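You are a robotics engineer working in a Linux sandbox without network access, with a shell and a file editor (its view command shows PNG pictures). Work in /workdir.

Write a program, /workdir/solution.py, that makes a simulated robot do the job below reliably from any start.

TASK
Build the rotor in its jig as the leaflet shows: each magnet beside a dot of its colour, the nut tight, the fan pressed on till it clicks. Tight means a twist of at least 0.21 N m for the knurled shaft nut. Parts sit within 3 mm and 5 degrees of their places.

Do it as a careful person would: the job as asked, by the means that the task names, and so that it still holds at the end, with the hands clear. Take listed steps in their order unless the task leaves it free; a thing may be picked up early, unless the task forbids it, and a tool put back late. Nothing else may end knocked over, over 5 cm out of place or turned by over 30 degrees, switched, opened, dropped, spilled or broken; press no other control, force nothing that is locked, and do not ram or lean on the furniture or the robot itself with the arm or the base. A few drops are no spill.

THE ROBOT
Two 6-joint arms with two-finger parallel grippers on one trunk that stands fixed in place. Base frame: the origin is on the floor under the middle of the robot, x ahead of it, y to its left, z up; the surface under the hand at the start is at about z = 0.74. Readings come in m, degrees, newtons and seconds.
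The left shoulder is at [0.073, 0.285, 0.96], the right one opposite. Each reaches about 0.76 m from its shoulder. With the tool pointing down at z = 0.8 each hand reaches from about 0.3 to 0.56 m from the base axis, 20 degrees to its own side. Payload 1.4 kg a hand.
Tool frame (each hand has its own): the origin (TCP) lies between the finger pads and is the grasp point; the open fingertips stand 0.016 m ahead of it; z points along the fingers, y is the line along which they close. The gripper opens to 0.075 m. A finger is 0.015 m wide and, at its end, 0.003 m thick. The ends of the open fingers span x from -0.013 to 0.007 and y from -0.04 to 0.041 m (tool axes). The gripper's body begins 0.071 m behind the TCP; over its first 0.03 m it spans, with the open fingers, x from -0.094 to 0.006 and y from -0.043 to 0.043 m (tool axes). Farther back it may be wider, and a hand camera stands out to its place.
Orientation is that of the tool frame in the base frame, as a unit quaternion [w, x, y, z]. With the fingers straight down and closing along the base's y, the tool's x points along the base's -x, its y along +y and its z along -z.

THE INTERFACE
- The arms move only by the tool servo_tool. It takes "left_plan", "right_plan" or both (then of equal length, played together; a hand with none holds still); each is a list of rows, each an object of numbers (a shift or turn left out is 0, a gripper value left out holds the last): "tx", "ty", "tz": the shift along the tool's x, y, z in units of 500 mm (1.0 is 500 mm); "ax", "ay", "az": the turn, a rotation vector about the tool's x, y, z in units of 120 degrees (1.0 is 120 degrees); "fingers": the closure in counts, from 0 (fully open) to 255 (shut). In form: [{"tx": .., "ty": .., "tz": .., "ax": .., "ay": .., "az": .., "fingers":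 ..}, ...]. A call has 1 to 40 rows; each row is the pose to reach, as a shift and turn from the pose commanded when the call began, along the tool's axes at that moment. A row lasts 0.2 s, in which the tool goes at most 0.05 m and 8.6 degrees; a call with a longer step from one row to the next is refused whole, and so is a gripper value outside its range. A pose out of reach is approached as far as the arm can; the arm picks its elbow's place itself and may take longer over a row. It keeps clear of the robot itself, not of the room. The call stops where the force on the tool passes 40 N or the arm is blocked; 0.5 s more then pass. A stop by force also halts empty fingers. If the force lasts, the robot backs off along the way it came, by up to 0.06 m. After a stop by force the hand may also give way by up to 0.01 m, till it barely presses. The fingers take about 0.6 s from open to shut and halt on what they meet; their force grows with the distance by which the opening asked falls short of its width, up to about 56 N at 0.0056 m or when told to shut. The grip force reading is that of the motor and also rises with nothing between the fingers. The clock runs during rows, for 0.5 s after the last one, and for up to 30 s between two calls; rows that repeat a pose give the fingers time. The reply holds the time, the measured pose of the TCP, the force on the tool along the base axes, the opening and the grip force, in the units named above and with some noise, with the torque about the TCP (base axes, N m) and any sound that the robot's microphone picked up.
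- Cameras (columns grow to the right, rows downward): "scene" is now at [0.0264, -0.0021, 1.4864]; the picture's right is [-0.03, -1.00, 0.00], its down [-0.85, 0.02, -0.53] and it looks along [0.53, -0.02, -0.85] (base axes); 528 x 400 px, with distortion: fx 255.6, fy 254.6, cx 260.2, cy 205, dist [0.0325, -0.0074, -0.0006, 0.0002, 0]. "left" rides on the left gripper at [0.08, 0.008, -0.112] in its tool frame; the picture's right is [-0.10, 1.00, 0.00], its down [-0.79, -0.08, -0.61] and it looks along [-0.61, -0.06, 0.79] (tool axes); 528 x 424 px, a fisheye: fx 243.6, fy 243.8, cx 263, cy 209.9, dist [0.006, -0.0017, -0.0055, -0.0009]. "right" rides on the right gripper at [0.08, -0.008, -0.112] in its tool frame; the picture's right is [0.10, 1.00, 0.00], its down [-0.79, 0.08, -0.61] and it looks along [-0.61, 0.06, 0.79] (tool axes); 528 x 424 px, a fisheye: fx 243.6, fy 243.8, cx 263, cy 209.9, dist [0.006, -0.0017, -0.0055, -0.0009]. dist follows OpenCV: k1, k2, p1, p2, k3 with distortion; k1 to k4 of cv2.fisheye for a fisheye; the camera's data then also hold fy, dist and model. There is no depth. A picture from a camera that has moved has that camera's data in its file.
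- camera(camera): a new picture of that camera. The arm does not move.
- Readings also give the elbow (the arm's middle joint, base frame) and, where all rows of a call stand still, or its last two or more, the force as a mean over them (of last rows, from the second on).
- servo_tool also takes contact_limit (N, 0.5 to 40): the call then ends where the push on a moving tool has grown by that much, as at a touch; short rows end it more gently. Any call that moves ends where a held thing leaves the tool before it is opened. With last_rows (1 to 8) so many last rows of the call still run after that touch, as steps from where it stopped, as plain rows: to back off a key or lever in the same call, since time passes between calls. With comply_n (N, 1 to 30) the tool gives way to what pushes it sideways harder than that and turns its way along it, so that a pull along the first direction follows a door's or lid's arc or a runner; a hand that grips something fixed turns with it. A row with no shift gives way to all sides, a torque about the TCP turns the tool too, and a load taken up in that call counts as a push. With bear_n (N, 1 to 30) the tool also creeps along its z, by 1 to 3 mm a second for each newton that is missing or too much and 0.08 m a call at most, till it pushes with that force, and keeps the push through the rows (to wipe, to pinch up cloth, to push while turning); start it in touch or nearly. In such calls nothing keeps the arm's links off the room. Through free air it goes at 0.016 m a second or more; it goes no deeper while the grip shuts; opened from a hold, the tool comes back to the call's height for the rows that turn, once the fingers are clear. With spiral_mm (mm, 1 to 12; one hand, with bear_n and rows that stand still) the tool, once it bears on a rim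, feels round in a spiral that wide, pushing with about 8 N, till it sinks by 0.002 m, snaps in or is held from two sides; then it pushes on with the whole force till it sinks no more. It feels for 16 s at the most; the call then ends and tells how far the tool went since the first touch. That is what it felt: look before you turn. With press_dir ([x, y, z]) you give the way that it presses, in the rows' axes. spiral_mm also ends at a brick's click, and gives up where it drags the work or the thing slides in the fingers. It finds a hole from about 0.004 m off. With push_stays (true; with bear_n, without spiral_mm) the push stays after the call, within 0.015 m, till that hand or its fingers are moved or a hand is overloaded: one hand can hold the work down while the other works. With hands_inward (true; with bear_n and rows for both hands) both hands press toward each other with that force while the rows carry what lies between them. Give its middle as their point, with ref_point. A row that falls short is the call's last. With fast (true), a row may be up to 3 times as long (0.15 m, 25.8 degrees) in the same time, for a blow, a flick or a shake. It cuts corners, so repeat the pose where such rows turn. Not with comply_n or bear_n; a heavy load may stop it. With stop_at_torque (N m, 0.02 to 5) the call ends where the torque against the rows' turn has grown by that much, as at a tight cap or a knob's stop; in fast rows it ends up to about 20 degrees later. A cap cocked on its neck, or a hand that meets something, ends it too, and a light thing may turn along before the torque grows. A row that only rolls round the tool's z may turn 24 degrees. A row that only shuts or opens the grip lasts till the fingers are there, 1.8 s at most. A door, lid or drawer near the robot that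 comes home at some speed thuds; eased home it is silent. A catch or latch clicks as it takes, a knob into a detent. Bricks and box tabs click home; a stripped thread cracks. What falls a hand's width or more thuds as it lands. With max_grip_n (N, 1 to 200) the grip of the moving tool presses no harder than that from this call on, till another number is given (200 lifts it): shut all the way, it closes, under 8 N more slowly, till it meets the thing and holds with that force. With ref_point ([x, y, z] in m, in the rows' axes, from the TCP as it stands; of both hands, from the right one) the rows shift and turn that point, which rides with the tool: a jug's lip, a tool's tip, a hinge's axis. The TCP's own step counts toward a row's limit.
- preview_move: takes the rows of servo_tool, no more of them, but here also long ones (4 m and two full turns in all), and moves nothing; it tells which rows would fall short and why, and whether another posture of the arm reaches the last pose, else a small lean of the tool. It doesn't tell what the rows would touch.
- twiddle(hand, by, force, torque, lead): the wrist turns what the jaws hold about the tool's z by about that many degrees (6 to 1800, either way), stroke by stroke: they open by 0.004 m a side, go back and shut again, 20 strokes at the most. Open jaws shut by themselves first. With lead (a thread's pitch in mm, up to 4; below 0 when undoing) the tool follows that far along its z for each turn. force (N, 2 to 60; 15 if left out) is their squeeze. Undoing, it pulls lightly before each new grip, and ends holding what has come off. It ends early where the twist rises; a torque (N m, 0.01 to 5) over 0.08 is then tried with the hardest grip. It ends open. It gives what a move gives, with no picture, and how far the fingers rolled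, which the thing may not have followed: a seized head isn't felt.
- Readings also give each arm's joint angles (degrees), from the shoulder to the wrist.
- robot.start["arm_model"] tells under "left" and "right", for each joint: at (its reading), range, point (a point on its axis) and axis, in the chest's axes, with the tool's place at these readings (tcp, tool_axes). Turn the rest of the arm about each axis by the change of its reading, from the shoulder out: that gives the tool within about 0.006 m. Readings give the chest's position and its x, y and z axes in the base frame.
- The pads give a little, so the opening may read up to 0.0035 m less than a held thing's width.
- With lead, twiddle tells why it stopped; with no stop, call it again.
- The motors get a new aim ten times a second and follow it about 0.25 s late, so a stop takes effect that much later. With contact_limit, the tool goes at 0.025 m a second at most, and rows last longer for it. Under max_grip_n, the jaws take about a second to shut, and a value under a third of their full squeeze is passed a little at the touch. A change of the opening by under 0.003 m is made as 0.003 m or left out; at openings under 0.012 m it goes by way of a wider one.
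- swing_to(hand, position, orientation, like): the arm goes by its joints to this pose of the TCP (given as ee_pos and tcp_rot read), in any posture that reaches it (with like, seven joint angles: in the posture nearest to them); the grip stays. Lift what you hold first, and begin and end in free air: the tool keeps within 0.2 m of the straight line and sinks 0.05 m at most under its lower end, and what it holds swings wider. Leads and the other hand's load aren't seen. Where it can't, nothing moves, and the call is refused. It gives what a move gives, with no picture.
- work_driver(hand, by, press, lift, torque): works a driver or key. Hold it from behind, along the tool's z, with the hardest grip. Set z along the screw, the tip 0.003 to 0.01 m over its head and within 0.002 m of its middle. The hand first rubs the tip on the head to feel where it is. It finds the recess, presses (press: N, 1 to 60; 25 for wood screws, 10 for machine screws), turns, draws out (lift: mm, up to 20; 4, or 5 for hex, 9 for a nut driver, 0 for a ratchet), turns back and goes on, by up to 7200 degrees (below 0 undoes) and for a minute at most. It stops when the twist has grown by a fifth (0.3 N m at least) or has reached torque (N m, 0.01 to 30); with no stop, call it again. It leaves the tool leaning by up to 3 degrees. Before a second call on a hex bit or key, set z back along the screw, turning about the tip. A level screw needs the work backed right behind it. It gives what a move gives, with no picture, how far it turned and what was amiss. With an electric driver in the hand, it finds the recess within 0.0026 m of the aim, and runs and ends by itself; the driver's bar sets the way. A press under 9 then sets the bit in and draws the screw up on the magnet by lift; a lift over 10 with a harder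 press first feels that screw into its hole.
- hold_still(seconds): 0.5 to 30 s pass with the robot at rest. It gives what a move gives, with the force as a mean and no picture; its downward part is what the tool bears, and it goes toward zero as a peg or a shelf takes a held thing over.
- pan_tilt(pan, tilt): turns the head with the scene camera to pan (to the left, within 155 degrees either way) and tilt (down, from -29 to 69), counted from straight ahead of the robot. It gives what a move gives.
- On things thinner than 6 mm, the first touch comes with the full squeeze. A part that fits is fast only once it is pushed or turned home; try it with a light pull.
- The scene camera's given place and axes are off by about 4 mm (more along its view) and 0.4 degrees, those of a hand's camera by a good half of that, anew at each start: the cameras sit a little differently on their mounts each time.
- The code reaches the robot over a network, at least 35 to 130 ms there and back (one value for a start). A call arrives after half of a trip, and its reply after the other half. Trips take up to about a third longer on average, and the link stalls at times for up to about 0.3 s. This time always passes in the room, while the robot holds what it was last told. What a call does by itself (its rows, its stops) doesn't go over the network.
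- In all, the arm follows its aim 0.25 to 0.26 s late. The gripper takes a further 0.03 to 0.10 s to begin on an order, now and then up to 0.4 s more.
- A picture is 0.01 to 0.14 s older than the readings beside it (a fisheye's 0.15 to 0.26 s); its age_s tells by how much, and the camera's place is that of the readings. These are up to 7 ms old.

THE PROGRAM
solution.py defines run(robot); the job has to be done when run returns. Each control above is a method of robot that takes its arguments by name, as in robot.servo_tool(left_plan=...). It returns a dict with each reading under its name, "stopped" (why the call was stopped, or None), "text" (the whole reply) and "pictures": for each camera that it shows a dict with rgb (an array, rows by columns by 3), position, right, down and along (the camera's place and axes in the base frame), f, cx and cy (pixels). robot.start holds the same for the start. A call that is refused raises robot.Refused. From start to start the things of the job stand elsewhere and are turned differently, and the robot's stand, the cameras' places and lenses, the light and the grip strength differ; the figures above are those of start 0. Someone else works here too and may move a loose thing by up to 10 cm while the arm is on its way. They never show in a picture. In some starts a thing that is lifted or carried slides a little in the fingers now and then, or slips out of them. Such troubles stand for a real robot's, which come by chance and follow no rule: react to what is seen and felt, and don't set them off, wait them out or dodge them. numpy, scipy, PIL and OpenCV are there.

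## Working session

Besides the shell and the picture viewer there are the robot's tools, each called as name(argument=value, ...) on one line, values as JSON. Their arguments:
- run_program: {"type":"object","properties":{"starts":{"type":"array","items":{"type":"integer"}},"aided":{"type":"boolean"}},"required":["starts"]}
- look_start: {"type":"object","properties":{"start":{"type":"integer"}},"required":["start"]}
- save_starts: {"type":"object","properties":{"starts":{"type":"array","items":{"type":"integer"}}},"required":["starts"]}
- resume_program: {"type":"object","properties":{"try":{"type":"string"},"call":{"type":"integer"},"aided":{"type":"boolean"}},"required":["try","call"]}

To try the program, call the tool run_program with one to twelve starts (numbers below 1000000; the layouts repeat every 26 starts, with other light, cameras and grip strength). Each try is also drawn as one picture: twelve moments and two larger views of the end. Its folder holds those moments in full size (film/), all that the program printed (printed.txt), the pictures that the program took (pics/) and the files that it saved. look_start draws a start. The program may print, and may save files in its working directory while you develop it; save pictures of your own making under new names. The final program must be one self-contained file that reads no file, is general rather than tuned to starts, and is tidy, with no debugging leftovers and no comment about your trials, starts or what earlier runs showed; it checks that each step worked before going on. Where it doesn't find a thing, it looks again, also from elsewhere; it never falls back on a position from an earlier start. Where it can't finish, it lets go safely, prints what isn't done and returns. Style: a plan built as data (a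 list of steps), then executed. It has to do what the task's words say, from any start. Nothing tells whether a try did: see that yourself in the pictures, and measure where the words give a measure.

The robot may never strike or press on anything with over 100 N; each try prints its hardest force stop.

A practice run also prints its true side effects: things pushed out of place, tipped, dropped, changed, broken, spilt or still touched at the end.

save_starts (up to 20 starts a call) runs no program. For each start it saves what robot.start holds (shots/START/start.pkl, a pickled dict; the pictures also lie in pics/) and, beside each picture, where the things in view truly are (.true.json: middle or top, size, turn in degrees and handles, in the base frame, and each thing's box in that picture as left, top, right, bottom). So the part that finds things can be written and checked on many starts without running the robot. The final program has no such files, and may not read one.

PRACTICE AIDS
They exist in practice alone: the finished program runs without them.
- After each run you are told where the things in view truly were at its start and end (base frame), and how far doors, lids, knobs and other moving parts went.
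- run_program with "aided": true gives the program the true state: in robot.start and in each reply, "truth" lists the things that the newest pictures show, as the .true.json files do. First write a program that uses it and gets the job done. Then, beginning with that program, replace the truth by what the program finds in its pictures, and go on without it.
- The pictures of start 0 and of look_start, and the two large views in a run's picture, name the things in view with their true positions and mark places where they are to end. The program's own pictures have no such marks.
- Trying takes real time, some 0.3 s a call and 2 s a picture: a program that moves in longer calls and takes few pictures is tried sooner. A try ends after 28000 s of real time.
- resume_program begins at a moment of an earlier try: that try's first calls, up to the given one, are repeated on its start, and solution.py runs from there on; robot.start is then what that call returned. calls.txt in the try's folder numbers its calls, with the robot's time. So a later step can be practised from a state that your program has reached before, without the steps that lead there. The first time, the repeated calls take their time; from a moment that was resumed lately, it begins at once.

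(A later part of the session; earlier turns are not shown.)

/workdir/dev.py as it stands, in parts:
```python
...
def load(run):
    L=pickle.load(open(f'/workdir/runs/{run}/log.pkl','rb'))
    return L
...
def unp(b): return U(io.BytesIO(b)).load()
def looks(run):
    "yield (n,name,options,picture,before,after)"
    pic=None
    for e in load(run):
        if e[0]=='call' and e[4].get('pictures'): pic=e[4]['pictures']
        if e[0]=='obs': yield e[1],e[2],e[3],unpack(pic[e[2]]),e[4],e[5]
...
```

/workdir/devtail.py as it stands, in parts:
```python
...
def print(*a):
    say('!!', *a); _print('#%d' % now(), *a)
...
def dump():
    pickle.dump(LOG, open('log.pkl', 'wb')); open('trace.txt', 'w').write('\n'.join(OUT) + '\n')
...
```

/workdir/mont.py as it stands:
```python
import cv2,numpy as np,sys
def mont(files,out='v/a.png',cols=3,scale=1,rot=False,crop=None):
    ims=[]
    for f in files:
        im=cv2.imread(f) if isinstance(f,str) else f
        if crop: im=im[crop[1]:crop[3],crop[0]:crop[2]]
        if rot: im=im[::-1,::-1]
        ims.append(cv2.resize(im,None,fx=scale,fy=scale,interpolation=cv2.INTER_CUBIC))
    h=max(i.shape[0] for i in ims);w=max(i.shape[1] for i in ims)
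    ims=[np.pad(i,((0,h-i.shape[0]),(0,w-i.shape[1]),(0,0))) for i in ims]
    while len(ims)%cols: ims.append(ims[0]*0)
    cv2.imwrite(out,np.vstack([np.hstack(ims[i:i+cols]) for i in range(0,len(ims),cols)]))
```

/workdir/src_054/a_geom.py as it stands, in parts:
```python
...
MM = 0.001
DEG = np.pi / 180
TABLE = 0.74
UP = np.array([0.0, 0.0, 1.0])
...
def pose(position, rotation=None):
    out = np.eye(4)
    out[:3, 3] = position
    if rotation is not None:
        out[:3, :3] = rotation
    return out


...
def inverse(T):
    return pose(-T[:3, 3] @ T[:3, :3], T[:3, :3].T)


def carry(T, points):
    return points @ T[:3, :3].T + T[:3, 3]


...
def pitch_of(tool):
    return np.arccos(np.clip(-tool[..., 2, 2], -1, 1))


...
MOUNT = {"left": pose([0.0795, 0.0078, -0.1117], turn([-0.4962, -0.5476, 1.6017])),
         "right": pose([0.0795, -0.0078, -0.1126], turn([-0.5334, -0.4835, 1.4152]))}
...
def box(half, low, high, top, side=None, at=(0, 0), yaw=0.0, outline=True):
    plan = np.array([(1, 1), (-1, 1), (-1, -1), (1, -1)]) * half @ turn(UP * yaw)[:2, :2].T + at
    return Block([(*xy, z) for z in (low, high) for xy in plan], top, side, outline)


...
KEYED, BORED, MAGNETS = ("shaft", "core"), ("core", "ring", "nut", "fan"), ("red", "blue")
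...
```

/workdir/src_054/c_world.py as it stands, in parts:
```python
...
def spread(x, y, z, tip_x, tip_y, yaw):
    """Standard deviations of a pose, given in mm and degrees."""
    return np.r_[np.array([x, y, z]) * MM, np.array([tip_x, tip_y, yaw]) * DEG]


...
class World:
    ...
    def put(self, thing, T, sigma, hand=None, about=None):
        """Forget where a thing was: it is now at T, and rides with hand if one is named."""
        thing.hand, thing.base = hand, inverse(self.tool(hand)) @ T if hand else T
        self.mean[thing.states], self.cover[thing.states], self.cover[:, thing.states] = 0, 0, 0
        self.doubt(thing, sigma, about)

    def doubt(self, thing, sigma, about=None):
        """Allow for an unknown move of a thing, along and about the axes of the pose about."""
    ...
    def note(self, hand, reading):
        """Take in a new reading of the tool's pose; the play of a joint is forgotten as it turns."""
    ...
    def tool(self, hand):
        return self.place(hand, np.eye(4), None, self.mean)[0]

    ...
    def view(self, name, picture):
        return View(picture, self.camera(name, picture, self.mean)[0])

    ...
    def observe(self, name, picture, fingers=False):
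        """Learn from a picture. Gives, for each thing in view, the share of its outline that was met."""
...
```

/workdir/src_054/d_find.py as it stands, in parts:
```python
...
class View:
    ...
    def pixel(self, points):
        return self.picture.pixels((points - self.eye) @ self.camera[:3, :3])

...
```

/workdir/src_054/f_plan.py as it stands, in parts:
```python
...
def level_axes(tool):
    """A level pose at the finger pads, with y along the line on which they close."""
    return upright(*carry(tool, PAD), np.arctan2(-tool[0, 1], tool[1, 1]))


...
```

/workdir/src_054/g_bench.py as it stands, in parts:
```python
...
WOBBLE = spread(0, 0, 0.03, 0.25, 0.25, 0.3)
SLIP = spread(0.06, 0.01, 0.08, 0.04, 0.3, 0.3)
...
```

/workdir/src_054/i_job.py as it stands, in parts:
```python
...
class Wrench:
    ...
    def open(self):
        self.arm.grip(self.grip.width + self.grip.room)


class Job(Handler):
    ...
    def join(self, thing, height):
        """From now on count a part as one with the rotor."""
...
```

View /workdir/v/a.png

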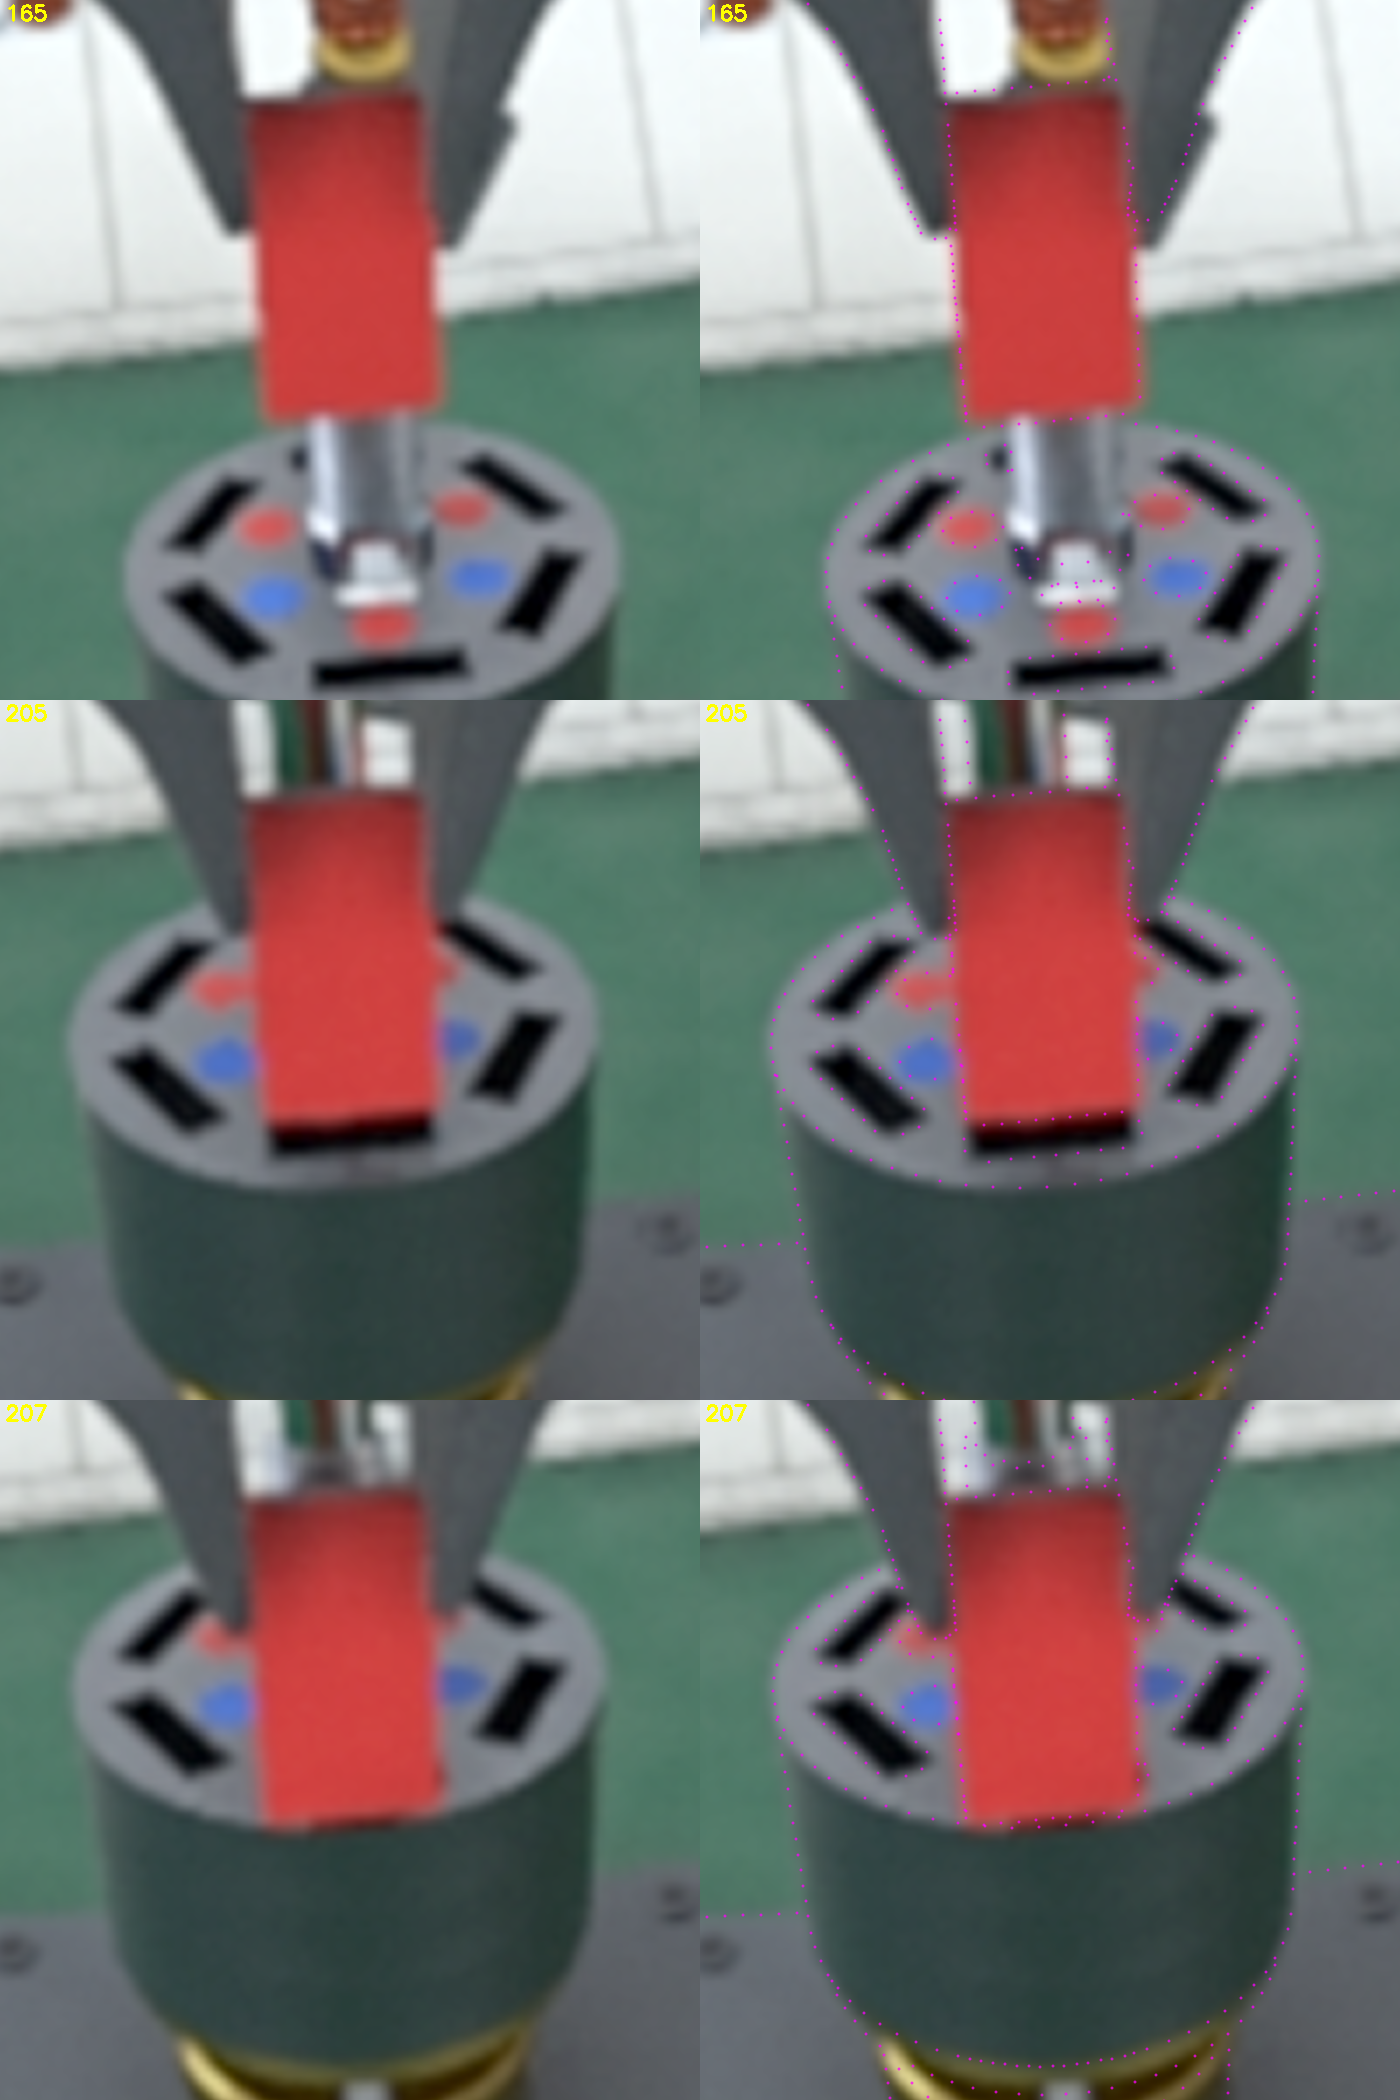

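```bash
cd /workdir && cat > t74.py <<'EOF'
# magnet holds: rigid prediction vs estimate vs truth
from dev import *
out=[]
for r in sorted(sum((glob.glob('runs/%s*'%a) for a in sys.argv[2:]),[])):
    run=os.path.basename(r)
    try: L=load(run)
    except Exception: continue
    calls={e[1]:e for e in L if e[0]=='call'}
    obs={}
    for e in L:
        if e[0]=='obs': obs.setdefault(e[1],e)
    cur=None
    for e in L:
        if e[0]=='mark' and isinstance(e[2],int):
            try: j=unp(e[3])
            except Exception: break
            held=[(h,a) for h,a in j.arms.items() if a.held and a.held.kind in MAGNETS]
            if not held: cur=None;continue
            h,arm=held[0]
            if cur is None:
                w=unp(obs[e[2]][4]);base=[t for t in w.things if t.hand][0].base
                cur=dict(run=run,kind=arm.held.kind,width=arm.width,base=base,rows=[]);out.append(cur)
            T=j.world.pose(arm.held);p=carry(T,UP*16*MM);A=level_axes(arm.tool)
            tr=[t for t in calls[e[2]][4].get('truth') or [] if 'magnet' in t['name'] and 'holder' not in t['name']]
            if not tr: continue
            tr=min(tr,key=lambda t:np.linalg.norm(np.array(t['centre'])-p))
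            if np.linalg.norm(np.array(tr['centre'])-p)>.025: continue
            Rg=arm.tool@cur['base']
            cur['rows'].append((e[2],pitch_of(arm.tool)/DEG,(T[:3,2]@A[:3,0])/DEG,(Rg[:3,2]@A[:3,0])/DEG,min(tr['tilt'],180-tr['tilt']),(p[2]-tr['centre'][2])*1e3,(carry(Rg,UP*16*MM)[2]-tr['centre'][2])*1e3,(T[2,3]-TABLE)*1e3))
pickle.dump(out,open(sys.argv[1],'wb'))
EOF
(python3 t74.py mh1.pkl 054 &  python3 t74.py mh2.pkl 053 050; wait); cat > t75.py <<'EOF'
import pickle,numpy as np
C=pickle.load(open('mh1.pkl','rb'))+pickle.load(open('mh2.pkl','rb'))
for c in C:
    R=np.array(c['rows'])
    if len(R)<2: continue
    S=R[R[:,7]>84]
    if len(S)<1: continue
    print(c['run'][1:3],c['run'][9:],'#%d'%R[0,0],c['kind'][0],'w%d'%(c['width']*1e3),'p%d'%R[0,1],'n%d'%len(S),' '.join('%d/%d/%d'%(round(r[2]),round(r[3]),r[4]) for r in S[:7]),'dz %.1f %.1f'%(S[0,6],S[-1,6]))
EOF
python3 t75.py
```

```text
54 82 #178 r w14 p34 n2 -1/0/1 -1/2/2 dz -0.2 0.3
54 82 #210 b w14 p41 n3 0/1/1 -1/1/2 -1/2/2 dz 0.1 -0.6
54 82 #241 r w3 p41 n2 1/1/1 1/1/1 dz 0.4 0.4
54 82 #284 b w15 p37 n2 -1/0/1 0/1/1 dz -0.4 -1.1
54 82 #319 r w4 p44 n2 0/0/0 0/1/1 dz -0.6 -1.1
54 82 #352 b w4 p44 n4 1/0/1 1/0/1 0/0/1 0/-1/0 dz 0.2 0.9
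54 85 #142 r w14 p37 n4 -2/-1/0 0/2/2 0/2/3 0/2/3 dz 0.0 0.4
54 85 #182 b w3 p37 n3 -1/0/0 0/0/0 0/1/1 dz -0.8 -0.1
54 85 #217 r w3 p52 n9 0/0/1 1/0/0 1/0/1 -1/-1/1 0/0/1 0/0/0 0/0/1 dz -0.2 0.6
54 85 #275 b w14 p52 n2 0/0/0 0/0/0 dz -2.7 -2.7
54 85 #314 r w3 p44 n2 0/0/1 0/0/1 dz -0.5 0.0
54 85 #351 b w3 p50 n2 0/0/1 0/0/1 dz -1.2 -1.1
54 86 #213 r w14 p27 n3 -2/0/1 0/2/2 0/3/3 dz 1.3 1.5
54 86 #247 b w14 p27 n2 -1/0/1 0/1/1 dz 0.4 0.6
54 86 #275 r w4 p34 n2 0/1/0 1/1/1 dz 0.5 0.2
54 86 #306 b w14 p27 n8 0/0/1 1/2/2 0/1/1 0/2/2 0/2/2 1/4/4 0/4/4 dz 0.4 0.7
54 86 #361 r w4 p39 n2 0/1/1 0/1/1 dz 0.2 0.2
54 86 #392 b w4 p32 n2 0/1/0 0/1/1 dz 0.2 0.0
54 88 #165 r w14 p32 n37 -2/0/0 -2/1/1 0/3/3 -1/4/4 0/5/5 1/5/5 0/6/6 dz 0.2 0.3
54 88 #363 r w14 p44 n3 0/1/1 1/2/2 0/1/1 dz 0.4 -0.2
54 88 #396 b w3 p34 n2 0/0/0 0/1/1 dz -2.3 -0.7
54 88 #433 r w4 p41 n3 1/1/1 0/1/1 0/0/0 dz 0.5 0.0
54 88 #470 b w14 p36 n7 0/1/1 0/1/1 0/1/1 0/0/0 1/1/2 0/1/1 1/2/2 dz -1.0 -1.0
54 88 #522 r w3 p37 n7 0/0/0 0/1/1 -1/0/1 1/2/2 1/1/1 1/1/1 0/1/1 dz -0.6 -0.1
54 88 #576 b w4 p39 n3 0/0/0 1/1/1 0/1/1 dz 0.0 0.2
54 89 #124 r w14 p33 n4 -3/-1/0 0/2/3 0/3/3 -1/3/4 dz -0.5 -0.2
54 89 #156 b w14 p37 n3 -1/0/1 0/0/1 -1/0/1 dz 0.5 0.8
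54 89 #193 r w3 p37 n10 0/0/0 0/0/0 0/0/0 1/1/1 1/1/0 1/1/1 1/1/1 dz -2.4 -2.1
54 89 #265 b w14 p35 n3 -2/0/1 0/2/2 -1/2/2 dz 0.3 0.7
54 89 #302 r w3 p35 n9 0/0/0 0/0/1 -1/0/0 0/1/2 0/1/2 -1/0/0 1/1/2 dz 0.3 0.2
54 89 #357 b w3 p40 n2 0/0/1 0/0/1 dz 1.1 1.5
54 90 #161 r w14 p32 n3 -2/0/1 -1/3/3 0/3/4 dz -0.2 -0.3
54 90 #200 b w14 p41 n2 0/1/1 0/1/1 dz -0.5 -0.4
54 90 #234 r w14 p32 n2 0/0/0 0/0/0 dz -0.8 -1.1
54 90 #269 b w14 p39 n2 0/1/0 0/1/0 dz 0.2 0.2
54 90 #305 r w14 p49 n3 1/1/0 1/1/0 0/0/1 dz -0.6 -0.8
54 90 #349 b w14 p41 n4 -1/0/0 0/1/1 0/2/2 0/1/1 dz -1.0 -0.2
54 91 #188 r w14 p34 n5 -1/0/1 0/2/2 0/2/2 0/3/3 1/3/4 dz 0.5 0.7
54 91 #228 b w14 p34 n8 -1/1/1 0/2/2 0/2/2 0/3/3 0/3/4 0/4/4 1/5/5 dz 0.5 1.0
54 91 #274 r w3 p36 n3 0/1/0 1/1/1 1/1/1 dz -0.1 -0.1
54 91 #307 b w14 p39 n3 1/1/1 0/1/1 0/0/1 dz 0.4 -0.1
54 91 #339 r w3 p37 n9 0/0/0 1/1/1 0/1/1 0/0/0 1/2/1 1/1/1 0/0/0 dz 0.6 -0.4
54 91 #402 b w3 p42 n7 0/0/0 1/1/1 1/1/0 1/1/0 -1/-1/1 1/1/1 1/1/1 dz 0.1 0.8
54 92 #124 r w15 p27 n4 -2/0/0 0/3/3 0/3/3 0/3/3 dz -0.6 -0.8
54 92 #165 b w14 p36 n3 0/1/2 -1/1/2 -1/2/2 dz 0.2 0.0
54 92 #200 r w15 p37 n2 0/0/1 0/0/1 dz -0.5 0.2
54 92 #231 b w15 p28 n3 -1/1/1 0/3/3 0/3/3 dz -1.9 -1.8
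54 92 #274 r w3 p36 n4 0/1/1 1/1/1 0/1/1 0/1/1 dz -0.4 -0.5
54 92 #314 b w3 p42 n2 0/0/0 0/1/1 dz 0.7 0.2
54 93 #137 r w14 p35 n8 -2/0/0 0/2/2 0/3/3 0/3/4 1/4/4 0/4/4 0/4/4 dz 0.5 0.6
54 93 #190 b w14 p31 n11 -1/1/1 -1/2/2 -1/2/2 -1/3/4 -1/4/5 0/5/6 0/4/8 dz 0.1 0.6
54 93 #243 r w4 p34 n3 0/0/1 0/0/1 0/0/0 dz 0.6 0.3
54 93 #278 b w14 p39 n2 0/1/1 0/1/1 dz -0.3 -0.6
54 93 #320 r w3 p36 n3 0/1/1 0/1/1 0/1/1 dz 0.0 -0.2
54 93 #357 b w3 p34 n2 0/0/1 0/0/1 dz 0.3 0.6
54 94 #129 r w14 p30 n3 -2/0/1 -1/2/2 0/3/3 dz 0.8 0.5
54 94 #159 b w14 p31 n36 -2/1/1 -1/3/3 0/4/4 0/4/5 -1/4/5 0/6/6 0/6/6 dz -0.3 0.9
54 94 #482 b w4 p47 n5 0/0/1 0/0/1 0/0/0 0/0/0 -1/0/0 dz -0.3 -0.9
54 94 #523 r w4 p34 n2 0/0/1 0/1/1 dz -0.4 -0.5
54 94 #558 b w14 p29 n2 -2/0/0 0/2/3 dz 0.7 0.5
54 94 #593 r w14 p32 n3 -2/0/1 -1/2/2 0/3/3 dz 0.5 -0.6
54 94 #628 b w4 p31 n2 0/0/1 1/1/1 dz -0.1 0.3
54 95 #210 r w14 p32 n2 -1/0/1 0/1/2 dz 0.8 0.2
54 95 #243 b w14 p31 n4 -1/1/1 -1/2/2 0/2/2 0/2/2 dz 0.6 0.2
54 95 #281 r w3 p34 n6 0/0/0 0/0/0 0/0/0 1/1/1 0/1/1 0/0/0 dz 0.7 0.5
54 95 #329 b w14 p37 n2 0/0/0 0/1/1 dz 1.1 0.9
54 95 #361 r w4 p37 n3 0/0/0 0/1/1 0/1/1 dz 0.1 0.4
54 95 #531 b w14 p32 n3 -1/0/1 -1/1/2 0/2/3 dz -0.7 -1.1
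54 96 #137 r w14 p32 n7 -2/0/0 0/3/3 -1/2/2 -1/4/4 0/5/5 1/6/6 0/5/5 dz 0.9 0.5
54 96 #192 b w3 p36 n2 0/1/1 0/1/1 dz -0.5 0.0
54 96 #223 r w14 p40 n2 0/0/0 0/0/0 dz -0.4 -0.5
54 96 #258 b w14 p36 n3 0/0/1 0/0/0 0/1/1 dz 0.6 0.9
54 96 #306 r w4 p36 n5 0/1/0 0/1/1 -1/0/1 1/1/1 1/1/1 dz -0.2 -0.8
54 96 #348 b w14 p34 n2 -1/0/0 -1/2/2 dz -1.0 -0.3
50 68 #123 r w14 p30 n3 -3/0/0 -1/2/2 -1/4/4 dz 0.5 3.2
50 68 #154 b w14 p31 n12 -1/1/1 0/2/2 0/3/3 0/3/3 0/3/3 -1/4/4 0/5/5 dz 0.7 1.2
50 68 #210 r w3 p34 n2 0/1/1 1/1/1 dz -0.3 -0.2
50 68 #244 b w14 p29 n2 0/1/1 0/0/1 dz 0.5 0.9
50 68 #275 r w14 p32 n3 0/0/1 0/1/1 0/1/2 dz 0.7 0.4
50 68 #375 b w14 p49 n10 1/0/1 1/0/1 0/0/0 0/0/0 0/-1/0 0/-1/1 0/-1/1 dz -0.1 -0.1
50 71 #157 r w15 p42 n4 -1/0/1 -1/1/2 -1/2/2 0/2/2 dz 0.1 -0.5
50 71 #195 b w14 p42 n8 -1/0/1 -1/1/1 -1/1/2 -1/1/2 -1/1/1 -2/2/3 0/4/5 dz -0.1 -0.0
50 71 #243 r w4 p42 n3 0/0/1 0/0/0 0/0/0 dz -1.7 -1.3
50 71 #276 b w14 p46 n4 1/1/5 0/1/5 0/0/6 0/0/6 dz -0.6 -0.9
50 71 #323 r w3 p42 n3 0/0/0 0/0/1 0/0/0 dz 0.4 0.5
50 71 #364 b w15 p44 n2 -1/0/0 -1/1/1 dz -0.3 -0.3
50 73 #127 r w14 p29 n2 -1/0/1 0/2/2 dz 0.6 -0.1
50 73 #161 b w14 p36 n3 0/1/1 0/1/1 0/1/1 dz 0.5 0.8
50 73 #193 r w4 p36 n2 0/1/0 0/1/1 dz -0.1 -0.9
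50 73 #226 b w14 p29 n3 -1/0/1 0/2/2 0/2/2 dz 0.6 0.2
50 73 #258 r w4 p34 n3 0/1/0 0/1/1 1/1/1 dz 0.3 0.2
50 73 #293 b w4 p34 n2 0/1/1 0/1/1 dz 0.2 -0.2
53 76 #132 r w14 p29 n36 -3/0/1 0/4/4 0/4/4 0/6/6 1/6/6 1/6/6 0/6/6 dz 1.4 0.6
53 76 #332 r w3 p34 n8 0/0/1 0/1/1 0/0/1 0/0/1 1/1/2 0/1/2 0/1/1 dz 0.7 0.6
53 76 #387 b w14 p29 n2 -2/0/0 0/2/2 dz 0.5 0.8
53 76 #417 r w3 p34 n2 0/0/0 1/1/1 dz 0.4 0.5
53 76 #449 b w14 p29 n4 -2/0/0 0/2/2 1/3/3 0/3/3 dz 0.9 0.7
53 76 #483 r w14 p29 n12 -1/0/1 -1/1/1 0/1/2 0/3/3 1/3/4 0/3/3 0/3/3 dz 0.8 0.5
53 76 #553 b w4 p34 n2 0/0/0 0/1/0 dz 1.4 0.7
53 77 #130 r w14 p32 n5 -2/0/0 -1/2/2 0/3/3 0/3/3 0/4/4 dz -0.6 -0.0
53 77 #173 b w14 p38 n4 1/1/2 0/0/1 0/0/1 -1/0/1 dz 0.8 0.4
53 77 #208 r w14 p34 n3 0/1/1 0/1/1 0/0/1 dz -1.2 -1.7
53 77 #245 b w14 p34 n4 -1/1/1 1/2/2 0/2/2 0/1/2 dz -1.4 -1.3
53 77 #292 r w3 p34 n4 0/1/1 1/1/1 0/1/1 0/1/1 dz -0.1 0.2
53 77 #332 b w14 p29 n30 -2/0/1 -1/2/3 0/3/4 0/3/4 0/3/3 -2/4/4 0/6/6 dz -0.7 -0.2
53 78 #126 r w15 p29 n3 -2/0/1 -1/3/3 0/3/4 dz 0.0 1.2
53 78 #156 b w15 p29 n3 -2/1/1 -1/2/2 1/4/3 dz -0.4 -0.1
53 78 #186 r w4 p34 n2 0/0/0 1/1/0 dz 0.5 0.1
53 78 #216 b w15 p29 n9 0/0/0 0/0/0 1/0/0 1/0/0 0/-1/1 -2/0/0 0/2/2 dz 0.8 0.6
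53 78 #267 r w15 p30 n3 -2/0/0 -1/2/2 0/2/2 dz -0.3 -0.6
53 78 #297 b w4 p34 n2 0/0/0 0/0/0 dz 0.3 0.3
53 79 #126 r w14 p30 n38 -2/0/0 0/2/2 0/3/3 1/4/4 0/4/4 0/4/4 1/4/4 dz -0.0 0.3
53 79 #259 b w14 p32 n3 -1/1/1 0/2/2 0/2/2 dz 0.4 0.9
53 79 #286 r w4 p34 n3 0/0/1 1/1/1 0/1/1 dz 0.5 0.4
53 79 #318 b w14 p30 n2 -2/0/0 0/2/2 dz -0.3 0.0
53 79 #347 r w15 p29 n5 -1/1/0 0/3/2 0/3/2 0/3/2 0/3/2 dz -0.5 -1.4
53 79 #381 b w3 p34 n6 0/1/1 1/1/1 1/1/1 0/0/1 0/1/1 0/1/1 dz 1.1 0.5
53 80 #125 r w14 p29 n29 -1/1/1 -1/2/2 0/3/3 0/4/4 -2/5/5 0/7/7 1/8/8 dz 0.4 0.1
53 80 #267 b w4 p35 n8 -1/0/0 0/1/1 0/1/1 0/0/0 1/2/2 1/1/1 0/1/1 dz -0.1 -0.8
53 80 #329 r w14 p31 n10 -1/1/1 0/2/2 0/2/2 1/4/3 1/4/4 1/3/3 0/2/2 dz -0.0 -0.4
53 80 #389 b w14 p30 n4 -2/0/1 0/2/2 0/2/2 0/2/2 dz 0.3 0.5
53 80 #430 r w4 p34 n3 0/0/0 0/1/1 0/1/1 dz -0.9 -0.8
53 80 #470 b w4 p37 n2 0/0/0 0/1/1 dz -0.4 0.2
53 81 #148 r w14 p34 n3 -1/0/2 -1/1/2 1/2/5 dz 0.5 0.3
53 81 #179 b w14 p36 n3 1/1/1 0/1/1 0/1/2 dz 0.8 0.3
53 81 #213 r w3 p37 n2 0/0/1 0/0/1 dz 0.7 -0.1
53 81 #247 b w14 p37 n2 -1/0/1 0/1/1 dz 0.0 0.8
53 81 #280 r w4 p39 n3 0/1/1 0/1/1 0/0/0 dz -0.5 -0.4
53 81 #317 b w3 p39 n4 0/1/1 1/1/1 0/1/1 0/1/1 dz 0.8 -0.3
53 82 #364 r w14 p35 n2 -1/0/0 0/1/1 dz 0.4 0.0
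53 82 #395 b w14 p42 n4 -1/1/1 -1/1/1 -1/2/2 0/3/3 dz -0.1 0.2
53 82 #437 r w3 p41 n3 1/1/1 0/0/1 0/0/1 dz 1.0 0.2
53 82 #478 b w14 p37 n2 0/0/1 0/0/0 dz 0.0 -0.0
53 82 #518 r w4 p44 n2 0/0/0 0/1/1 dz -0.6 -0.7
53 82 #550 b w3 p46 n3 1/1/1 0/0/1 0/0/0 dz 0.4 0.5
53 83 #132 r w14 p29 n2 -2/0/1 0/2/2 dz 0.7 0.7
53 83 #164 b w14 p32 n2 -1/0/1 0/2/2 dz 0.8 0.1
53 83 #193 r w3 p33 n2 1/1/1 0/0/1 dz 1.2 0.8
53 83 #223 b w14 p30 n3 0/0/1 0/0/1 0/1/1 dz 0.8 1.0
53 83 #255 r w14 p29 n10 0/1/1 0/1/1 0/1/1 0/2/2 0/2/2 0/3/3 0/2/3 dz -0.2 -0.1
53 83 #316 b w3 p31 n2 0/1/1 0/1/2 dz -0.2 0.1
53 84 #129 r w14 p36 n3 0/1/1 0/2/2 1/3/3 dz -0.9 -0.1
53 84 #164 b w3 p40 n2 -1/0/1 0/1/0 dz 1.1 1.1
53 84 #201 r w15 p44 n4 0/0/1 0/1/1 0/1/1 0/0/1 dz -0.6 -1.0
53 84 #238 b w15 p44 n4 0/0/1 0/1/1 0/1/2 0/1/1 dz -0.5 -1.1
53 84 #279 r w3 p39 n5 0/0/0 0/0/0 0/1/1 0/1/1 0/1/1 dz -0.7 0.0
53 84 #322 b w3 p46 n2 0/0/1 0/1/1 dz 0.9 1.0
53 85 #151 r w15 p37 n3 -2/0/1 0/2/2 0/2/3 dz -1.2 -1.0
53 85 #185 b w3 p37 n3 -1/0/0 0/1/1 0/1/1 dz 0.0 -0.5
53 85 #220 r w3 p50 n2 0/0/1 0/0/0 dz 0.5 0.3
53 85 #257 b w15 p52 n2 0/0/1 0/0/1 dz 1.0 0.3
53 85 #498 r w3 p44 n3 0/0/1 1/1/1 0/1/1 dz -0.2 -0.5
53 85 #656 b w14 p37 n21 -1/0/1 0/1/1 0/1/1 -1/2/2 0/3/3 0/4/4 0/4/3 dz 0.1 0.2
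53 87 #118 r w14 p32 n4 -2/0/1 0/2/2 -1/2/3 0/3/4 dz 0.7 1.4
53 87 #253 b w3 p34 n3 0/0/1 1/1/1 0/1/1 dz 1.5 -0.1
53 87 #286 r w3 p34 n3 0/0/1 0/0/1 0/0/0 dz 0.7 0.4
53 87 #315 b w14 p37 n2 -1/0/0 0/1/1 dz 1.2 0.9
53 87 #346 r w14 p36 n3 1/1/2 1/0/1 0/0/0 dz -0.3 -1.4
53 87 #380 b w3 p33 n3 1/1/2 0/0/1 0/0/1 dz 1.1 0.7
```

```bash
cd /workdir && cat > t76.py <<'EOF'
from dev import *
C=pickle.load(open('mh1.pkl','rb'))
ims=[]
by={}
for c in C:
    if c['rows'] and c['rows'][0][7]>84: by.setdefault(c['run'],[]).append(c)
for run,cs in by.items():
    want={int(c['rows'][0][0]):c for c in cs[:4]}
    for n,name,k,pic,b,a in looks(run):
        if n in want:
            c=want.pop(n);w=unp(a);w.note(name,pic.told@inverse(MOUNT[name]));v=w.view(name,pic)
            t=[t for t in w.things if t.hand][0]
            u=v.pixel(carry(w.pose(t),UP*.022))
            im=cv2.resize(cv2.getRectSubPix(pic.rgb.astype(np.uint8)[...,::-1].copy(),(48,60),(float(u[0]),float(u[1])))[::-1,::-1],None,fx=4,fy=4,interpolation=cv2.INTER_CUBIC)
            cv2.putText(im,'%s #%d p%d'%(run[9:],n,c['rows'][0][1]),(3,235),0,.5,(0,255,255),1);ims.append(im)
mont(ims,'v/a.png',cols=8)
EOF
python3 t76.py
```

```text
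(no output)
```

View /workdir/v/a.png

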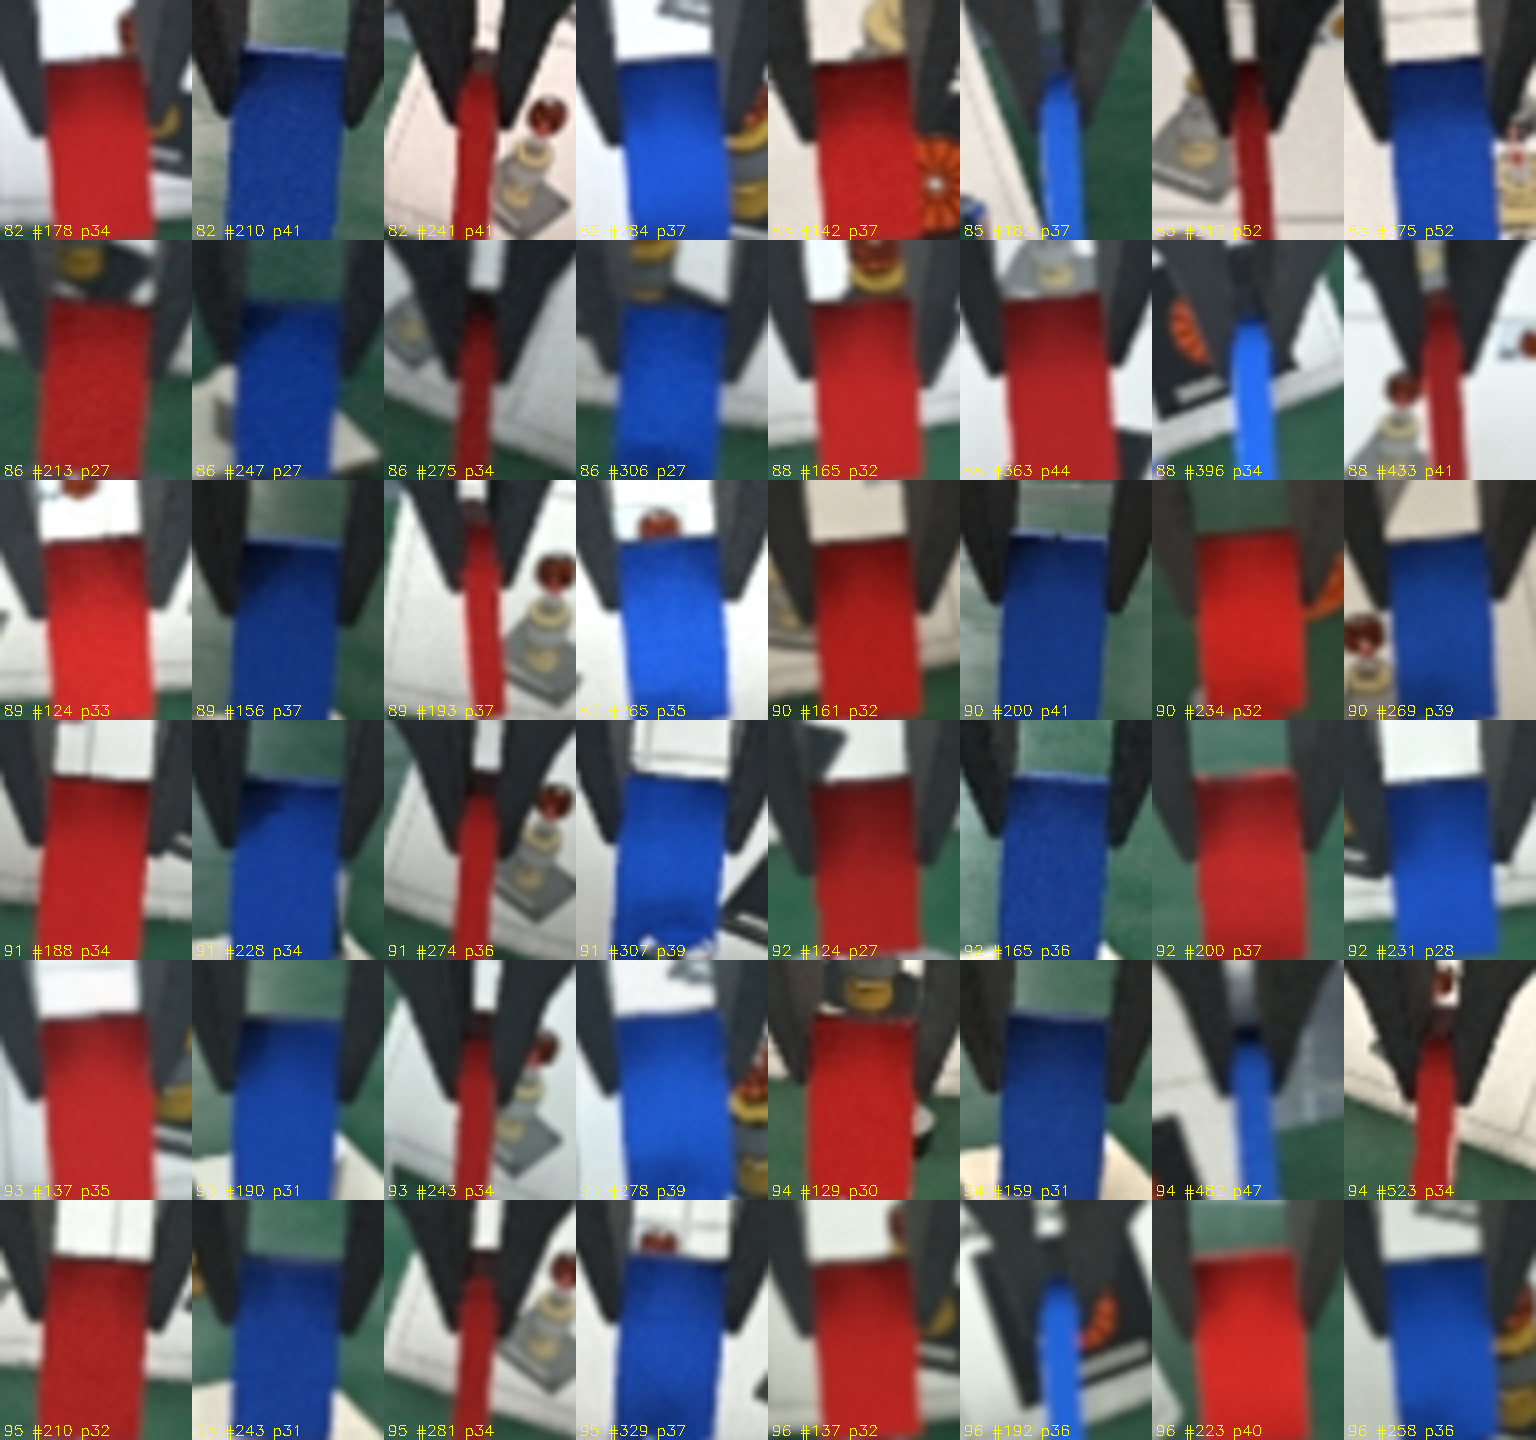

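```bash
cd /workdir && cat > t77.py <<'EOF'
# replay magnet holds with a shaded top / other doubts
from dev import *
C=pickle.load(open(sys.argv[1],'rb'))
SH=box((2.5,8),31.7,31.74,"finger",outline=False)
by={}
for c in C:
    if len(c['rows'])>1 and c['rows'][0][7]>84: by.setdefault(c['run'],[]).append(c)
res=[]
for run,cs in by.items():
    LK={}
    ns={int(r[0]) for c in cs for r in c['rows'][:8]}
    for x in looks(run):
        if x[0] in ns: LK.setdefault(x[0],x)
    for c in cs:
        rows=[r for r in c['rows'][:8] if r[7]>80];out=[]
        for shade,rot in ((0,1),(1,1),(1,.4)):
            o=[]
            for i,r in enumerate(rows):
                n,name,k,pic,b,a=LK[int(r[0])]
                if i==0:
                    w=unp(b);t=[t for t in w.things if t.hand][0]
                    if shade: t.shapes=t.shapes+[SH]
                    A=level_axes(w.tool(name));T=w.pose(t)
                    w.put(t,T,spread(.6,.3,.8,.4,.7*max(rot,.6),.5),name,A)
                w.note(name,pic.told@inverse(MOUNT[name]))
                slip=4 if r[7]>110 else 1.5
                w.doubt(t,slip*SLIP*[1,1,1,1,rot,.1],level_axes(w.tool(name)))
                ro=[x for x in w.things if x.kind=='rotor'][0];w.doubt(ro,WOBBLE)
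                s=w.observe(name,pic);A=level_axes(w.tool(name));T=w.pose(t);Rg=w.tool(name)@c['base']
                truez=carry(unp(a).pose([x for x in unp(a).things if x.hand][0]),UP*.016)[2]*1e3-r[5]
                o.append(((T[:3,2]-Rg[:3,2])@A[:3,0]/DEG,carry(T,UP*.016)[2]*1e3-truez,s.get(t,0)))
            out.append(o)
        res.append((run,rows[0][0],c['kind'],c['width'],rows[0][1],np.array(out)))
pickle.dump(res,open(sys.argv[2],'wb'))
EOF
time (python3 t77.py mh1.pkl mr1.pkl & python3 t77.py mh2.pkl mr2.pkl; wait); cat > t78.py <<'EOF'
import pickle,numpy as np
np.set_printoptions(precision=2,suppress=True,linewidth=200)
R=pickle.load(open('mr1.pkl','rb'))+pickle.load(open('mr2.pkl','rb'))
for name,f in (('w14 low',lambda r:r[3]>.01 and r[4]<35),('w14 high',lambda r:r[3]>.01 and r[4]>=35),('w4',lambda r:r[3]<.01)):
    S=[r[5] for r in R if f(r)];print(name,len(S))
    for v in range(S[0].shape[0]):
        for w,A in (('2nd',np.array([s[v,1] for s in S])),('last',np.array([s[v,-1] for s in S if s.shape[1]>3]))):
            print('  var',v,w,len(A),'lean-rigid %.2f +- %.2f'%(A[:,0].mean(),A[:,0].std()),'dz %.2f +- %.2f'%(A[:,1].mean(),A[:,1].std()),'share %.2f min %.2f'%(A[:,2].mean(),A[:,2].min()))
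EOF
python3 t78.py
```

```text
w14 low 53
  var 0 2nd 53 lean-rigid -2.08 +- 0.93 dz 0.15 +- 0.49 share 0.86 min 0.68
  var 0 last 33 lean-rigid -3.35 +- 1.44 dz 0.01 +- 0.57 share 0.84 min 0.00
  var 1 2nd 53 lean-rigid 0.41 +- 0.70 dz 1.36 +- 0.57 share 0.75 min 0.54
  var 1 last 33 lean-rigid 0.87 +- 1.00 dz 1.42 +- 0.68 share 0.69 min 0.00
  var 2 2nd 53 lean-rigid 0.11 +- 0.25 dz 1.32 +- 0.57 share 0.75 min 0.54
  var 2 last 33 lean-rigid 0.36 +- 0.44 dz 1.42 +- 0.71 share 0.69 min 0.00
w14 high 40
  var 0 2nd 40 lean-rigid -0.97 +- 0.84 dz -0.06 +- 0.58 share 0.86 min 0.47
  var 0 last 19 lean-rigid -1.88 +- 1.57 dz -0.29 +- 0.58 share 0.89 min 0.67
  var 1 2nd 40 lean-rigid 0.39 +- 0.46 dz 0.71 +- 0.62 share 0.80 min 0.50
  var 1 last 19 lean-rigid 0.54 +- 0.94 dz 0.72 +- 0.67 share 0.81 min 0.61
  var 2 2nd 40 lean-rigid 0.10 +- 0.14 dz 0.68 +- 0.61 share 0.80 min 0.50
  var 2 last 19 lean-rigid 0.21 +- 0.38 dz 0.72 +- 0.66 share 0.80 min 0.61
w4 66
  var 0 2nd 66 lean-rigid -0.30 +- 0.23 dz 0.88 +- 0.68 share 0.91 min 0.62
  var 0 last 28 lean-rigid -0.35 +- 0.39 dz 0.88 +- 0.83 share 0.91 min 0.79
  var 1 2nd 66 lean-rigid -0.21 +- 0.53 dz 0.75 +- 0.59 share 0.91 min 0.65
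  var 1 last 28 lean-rigid -0.40 +- 1.05 dz 0.82 +- 0.52 share 0.93 min 0.65
  var 2 2nd 66 lean-rigid -0.04 +- 0.14 dz 0.73 +- 0.61 share 0.90 min 0.62
  var 2 last 28 lean-rigid -0.11 +- 0.34 dz 0.78 +- 0.49 share 0.93 min 0.77
real	3m8.580s
user	5m56.407s
sys	0m2.620s
```

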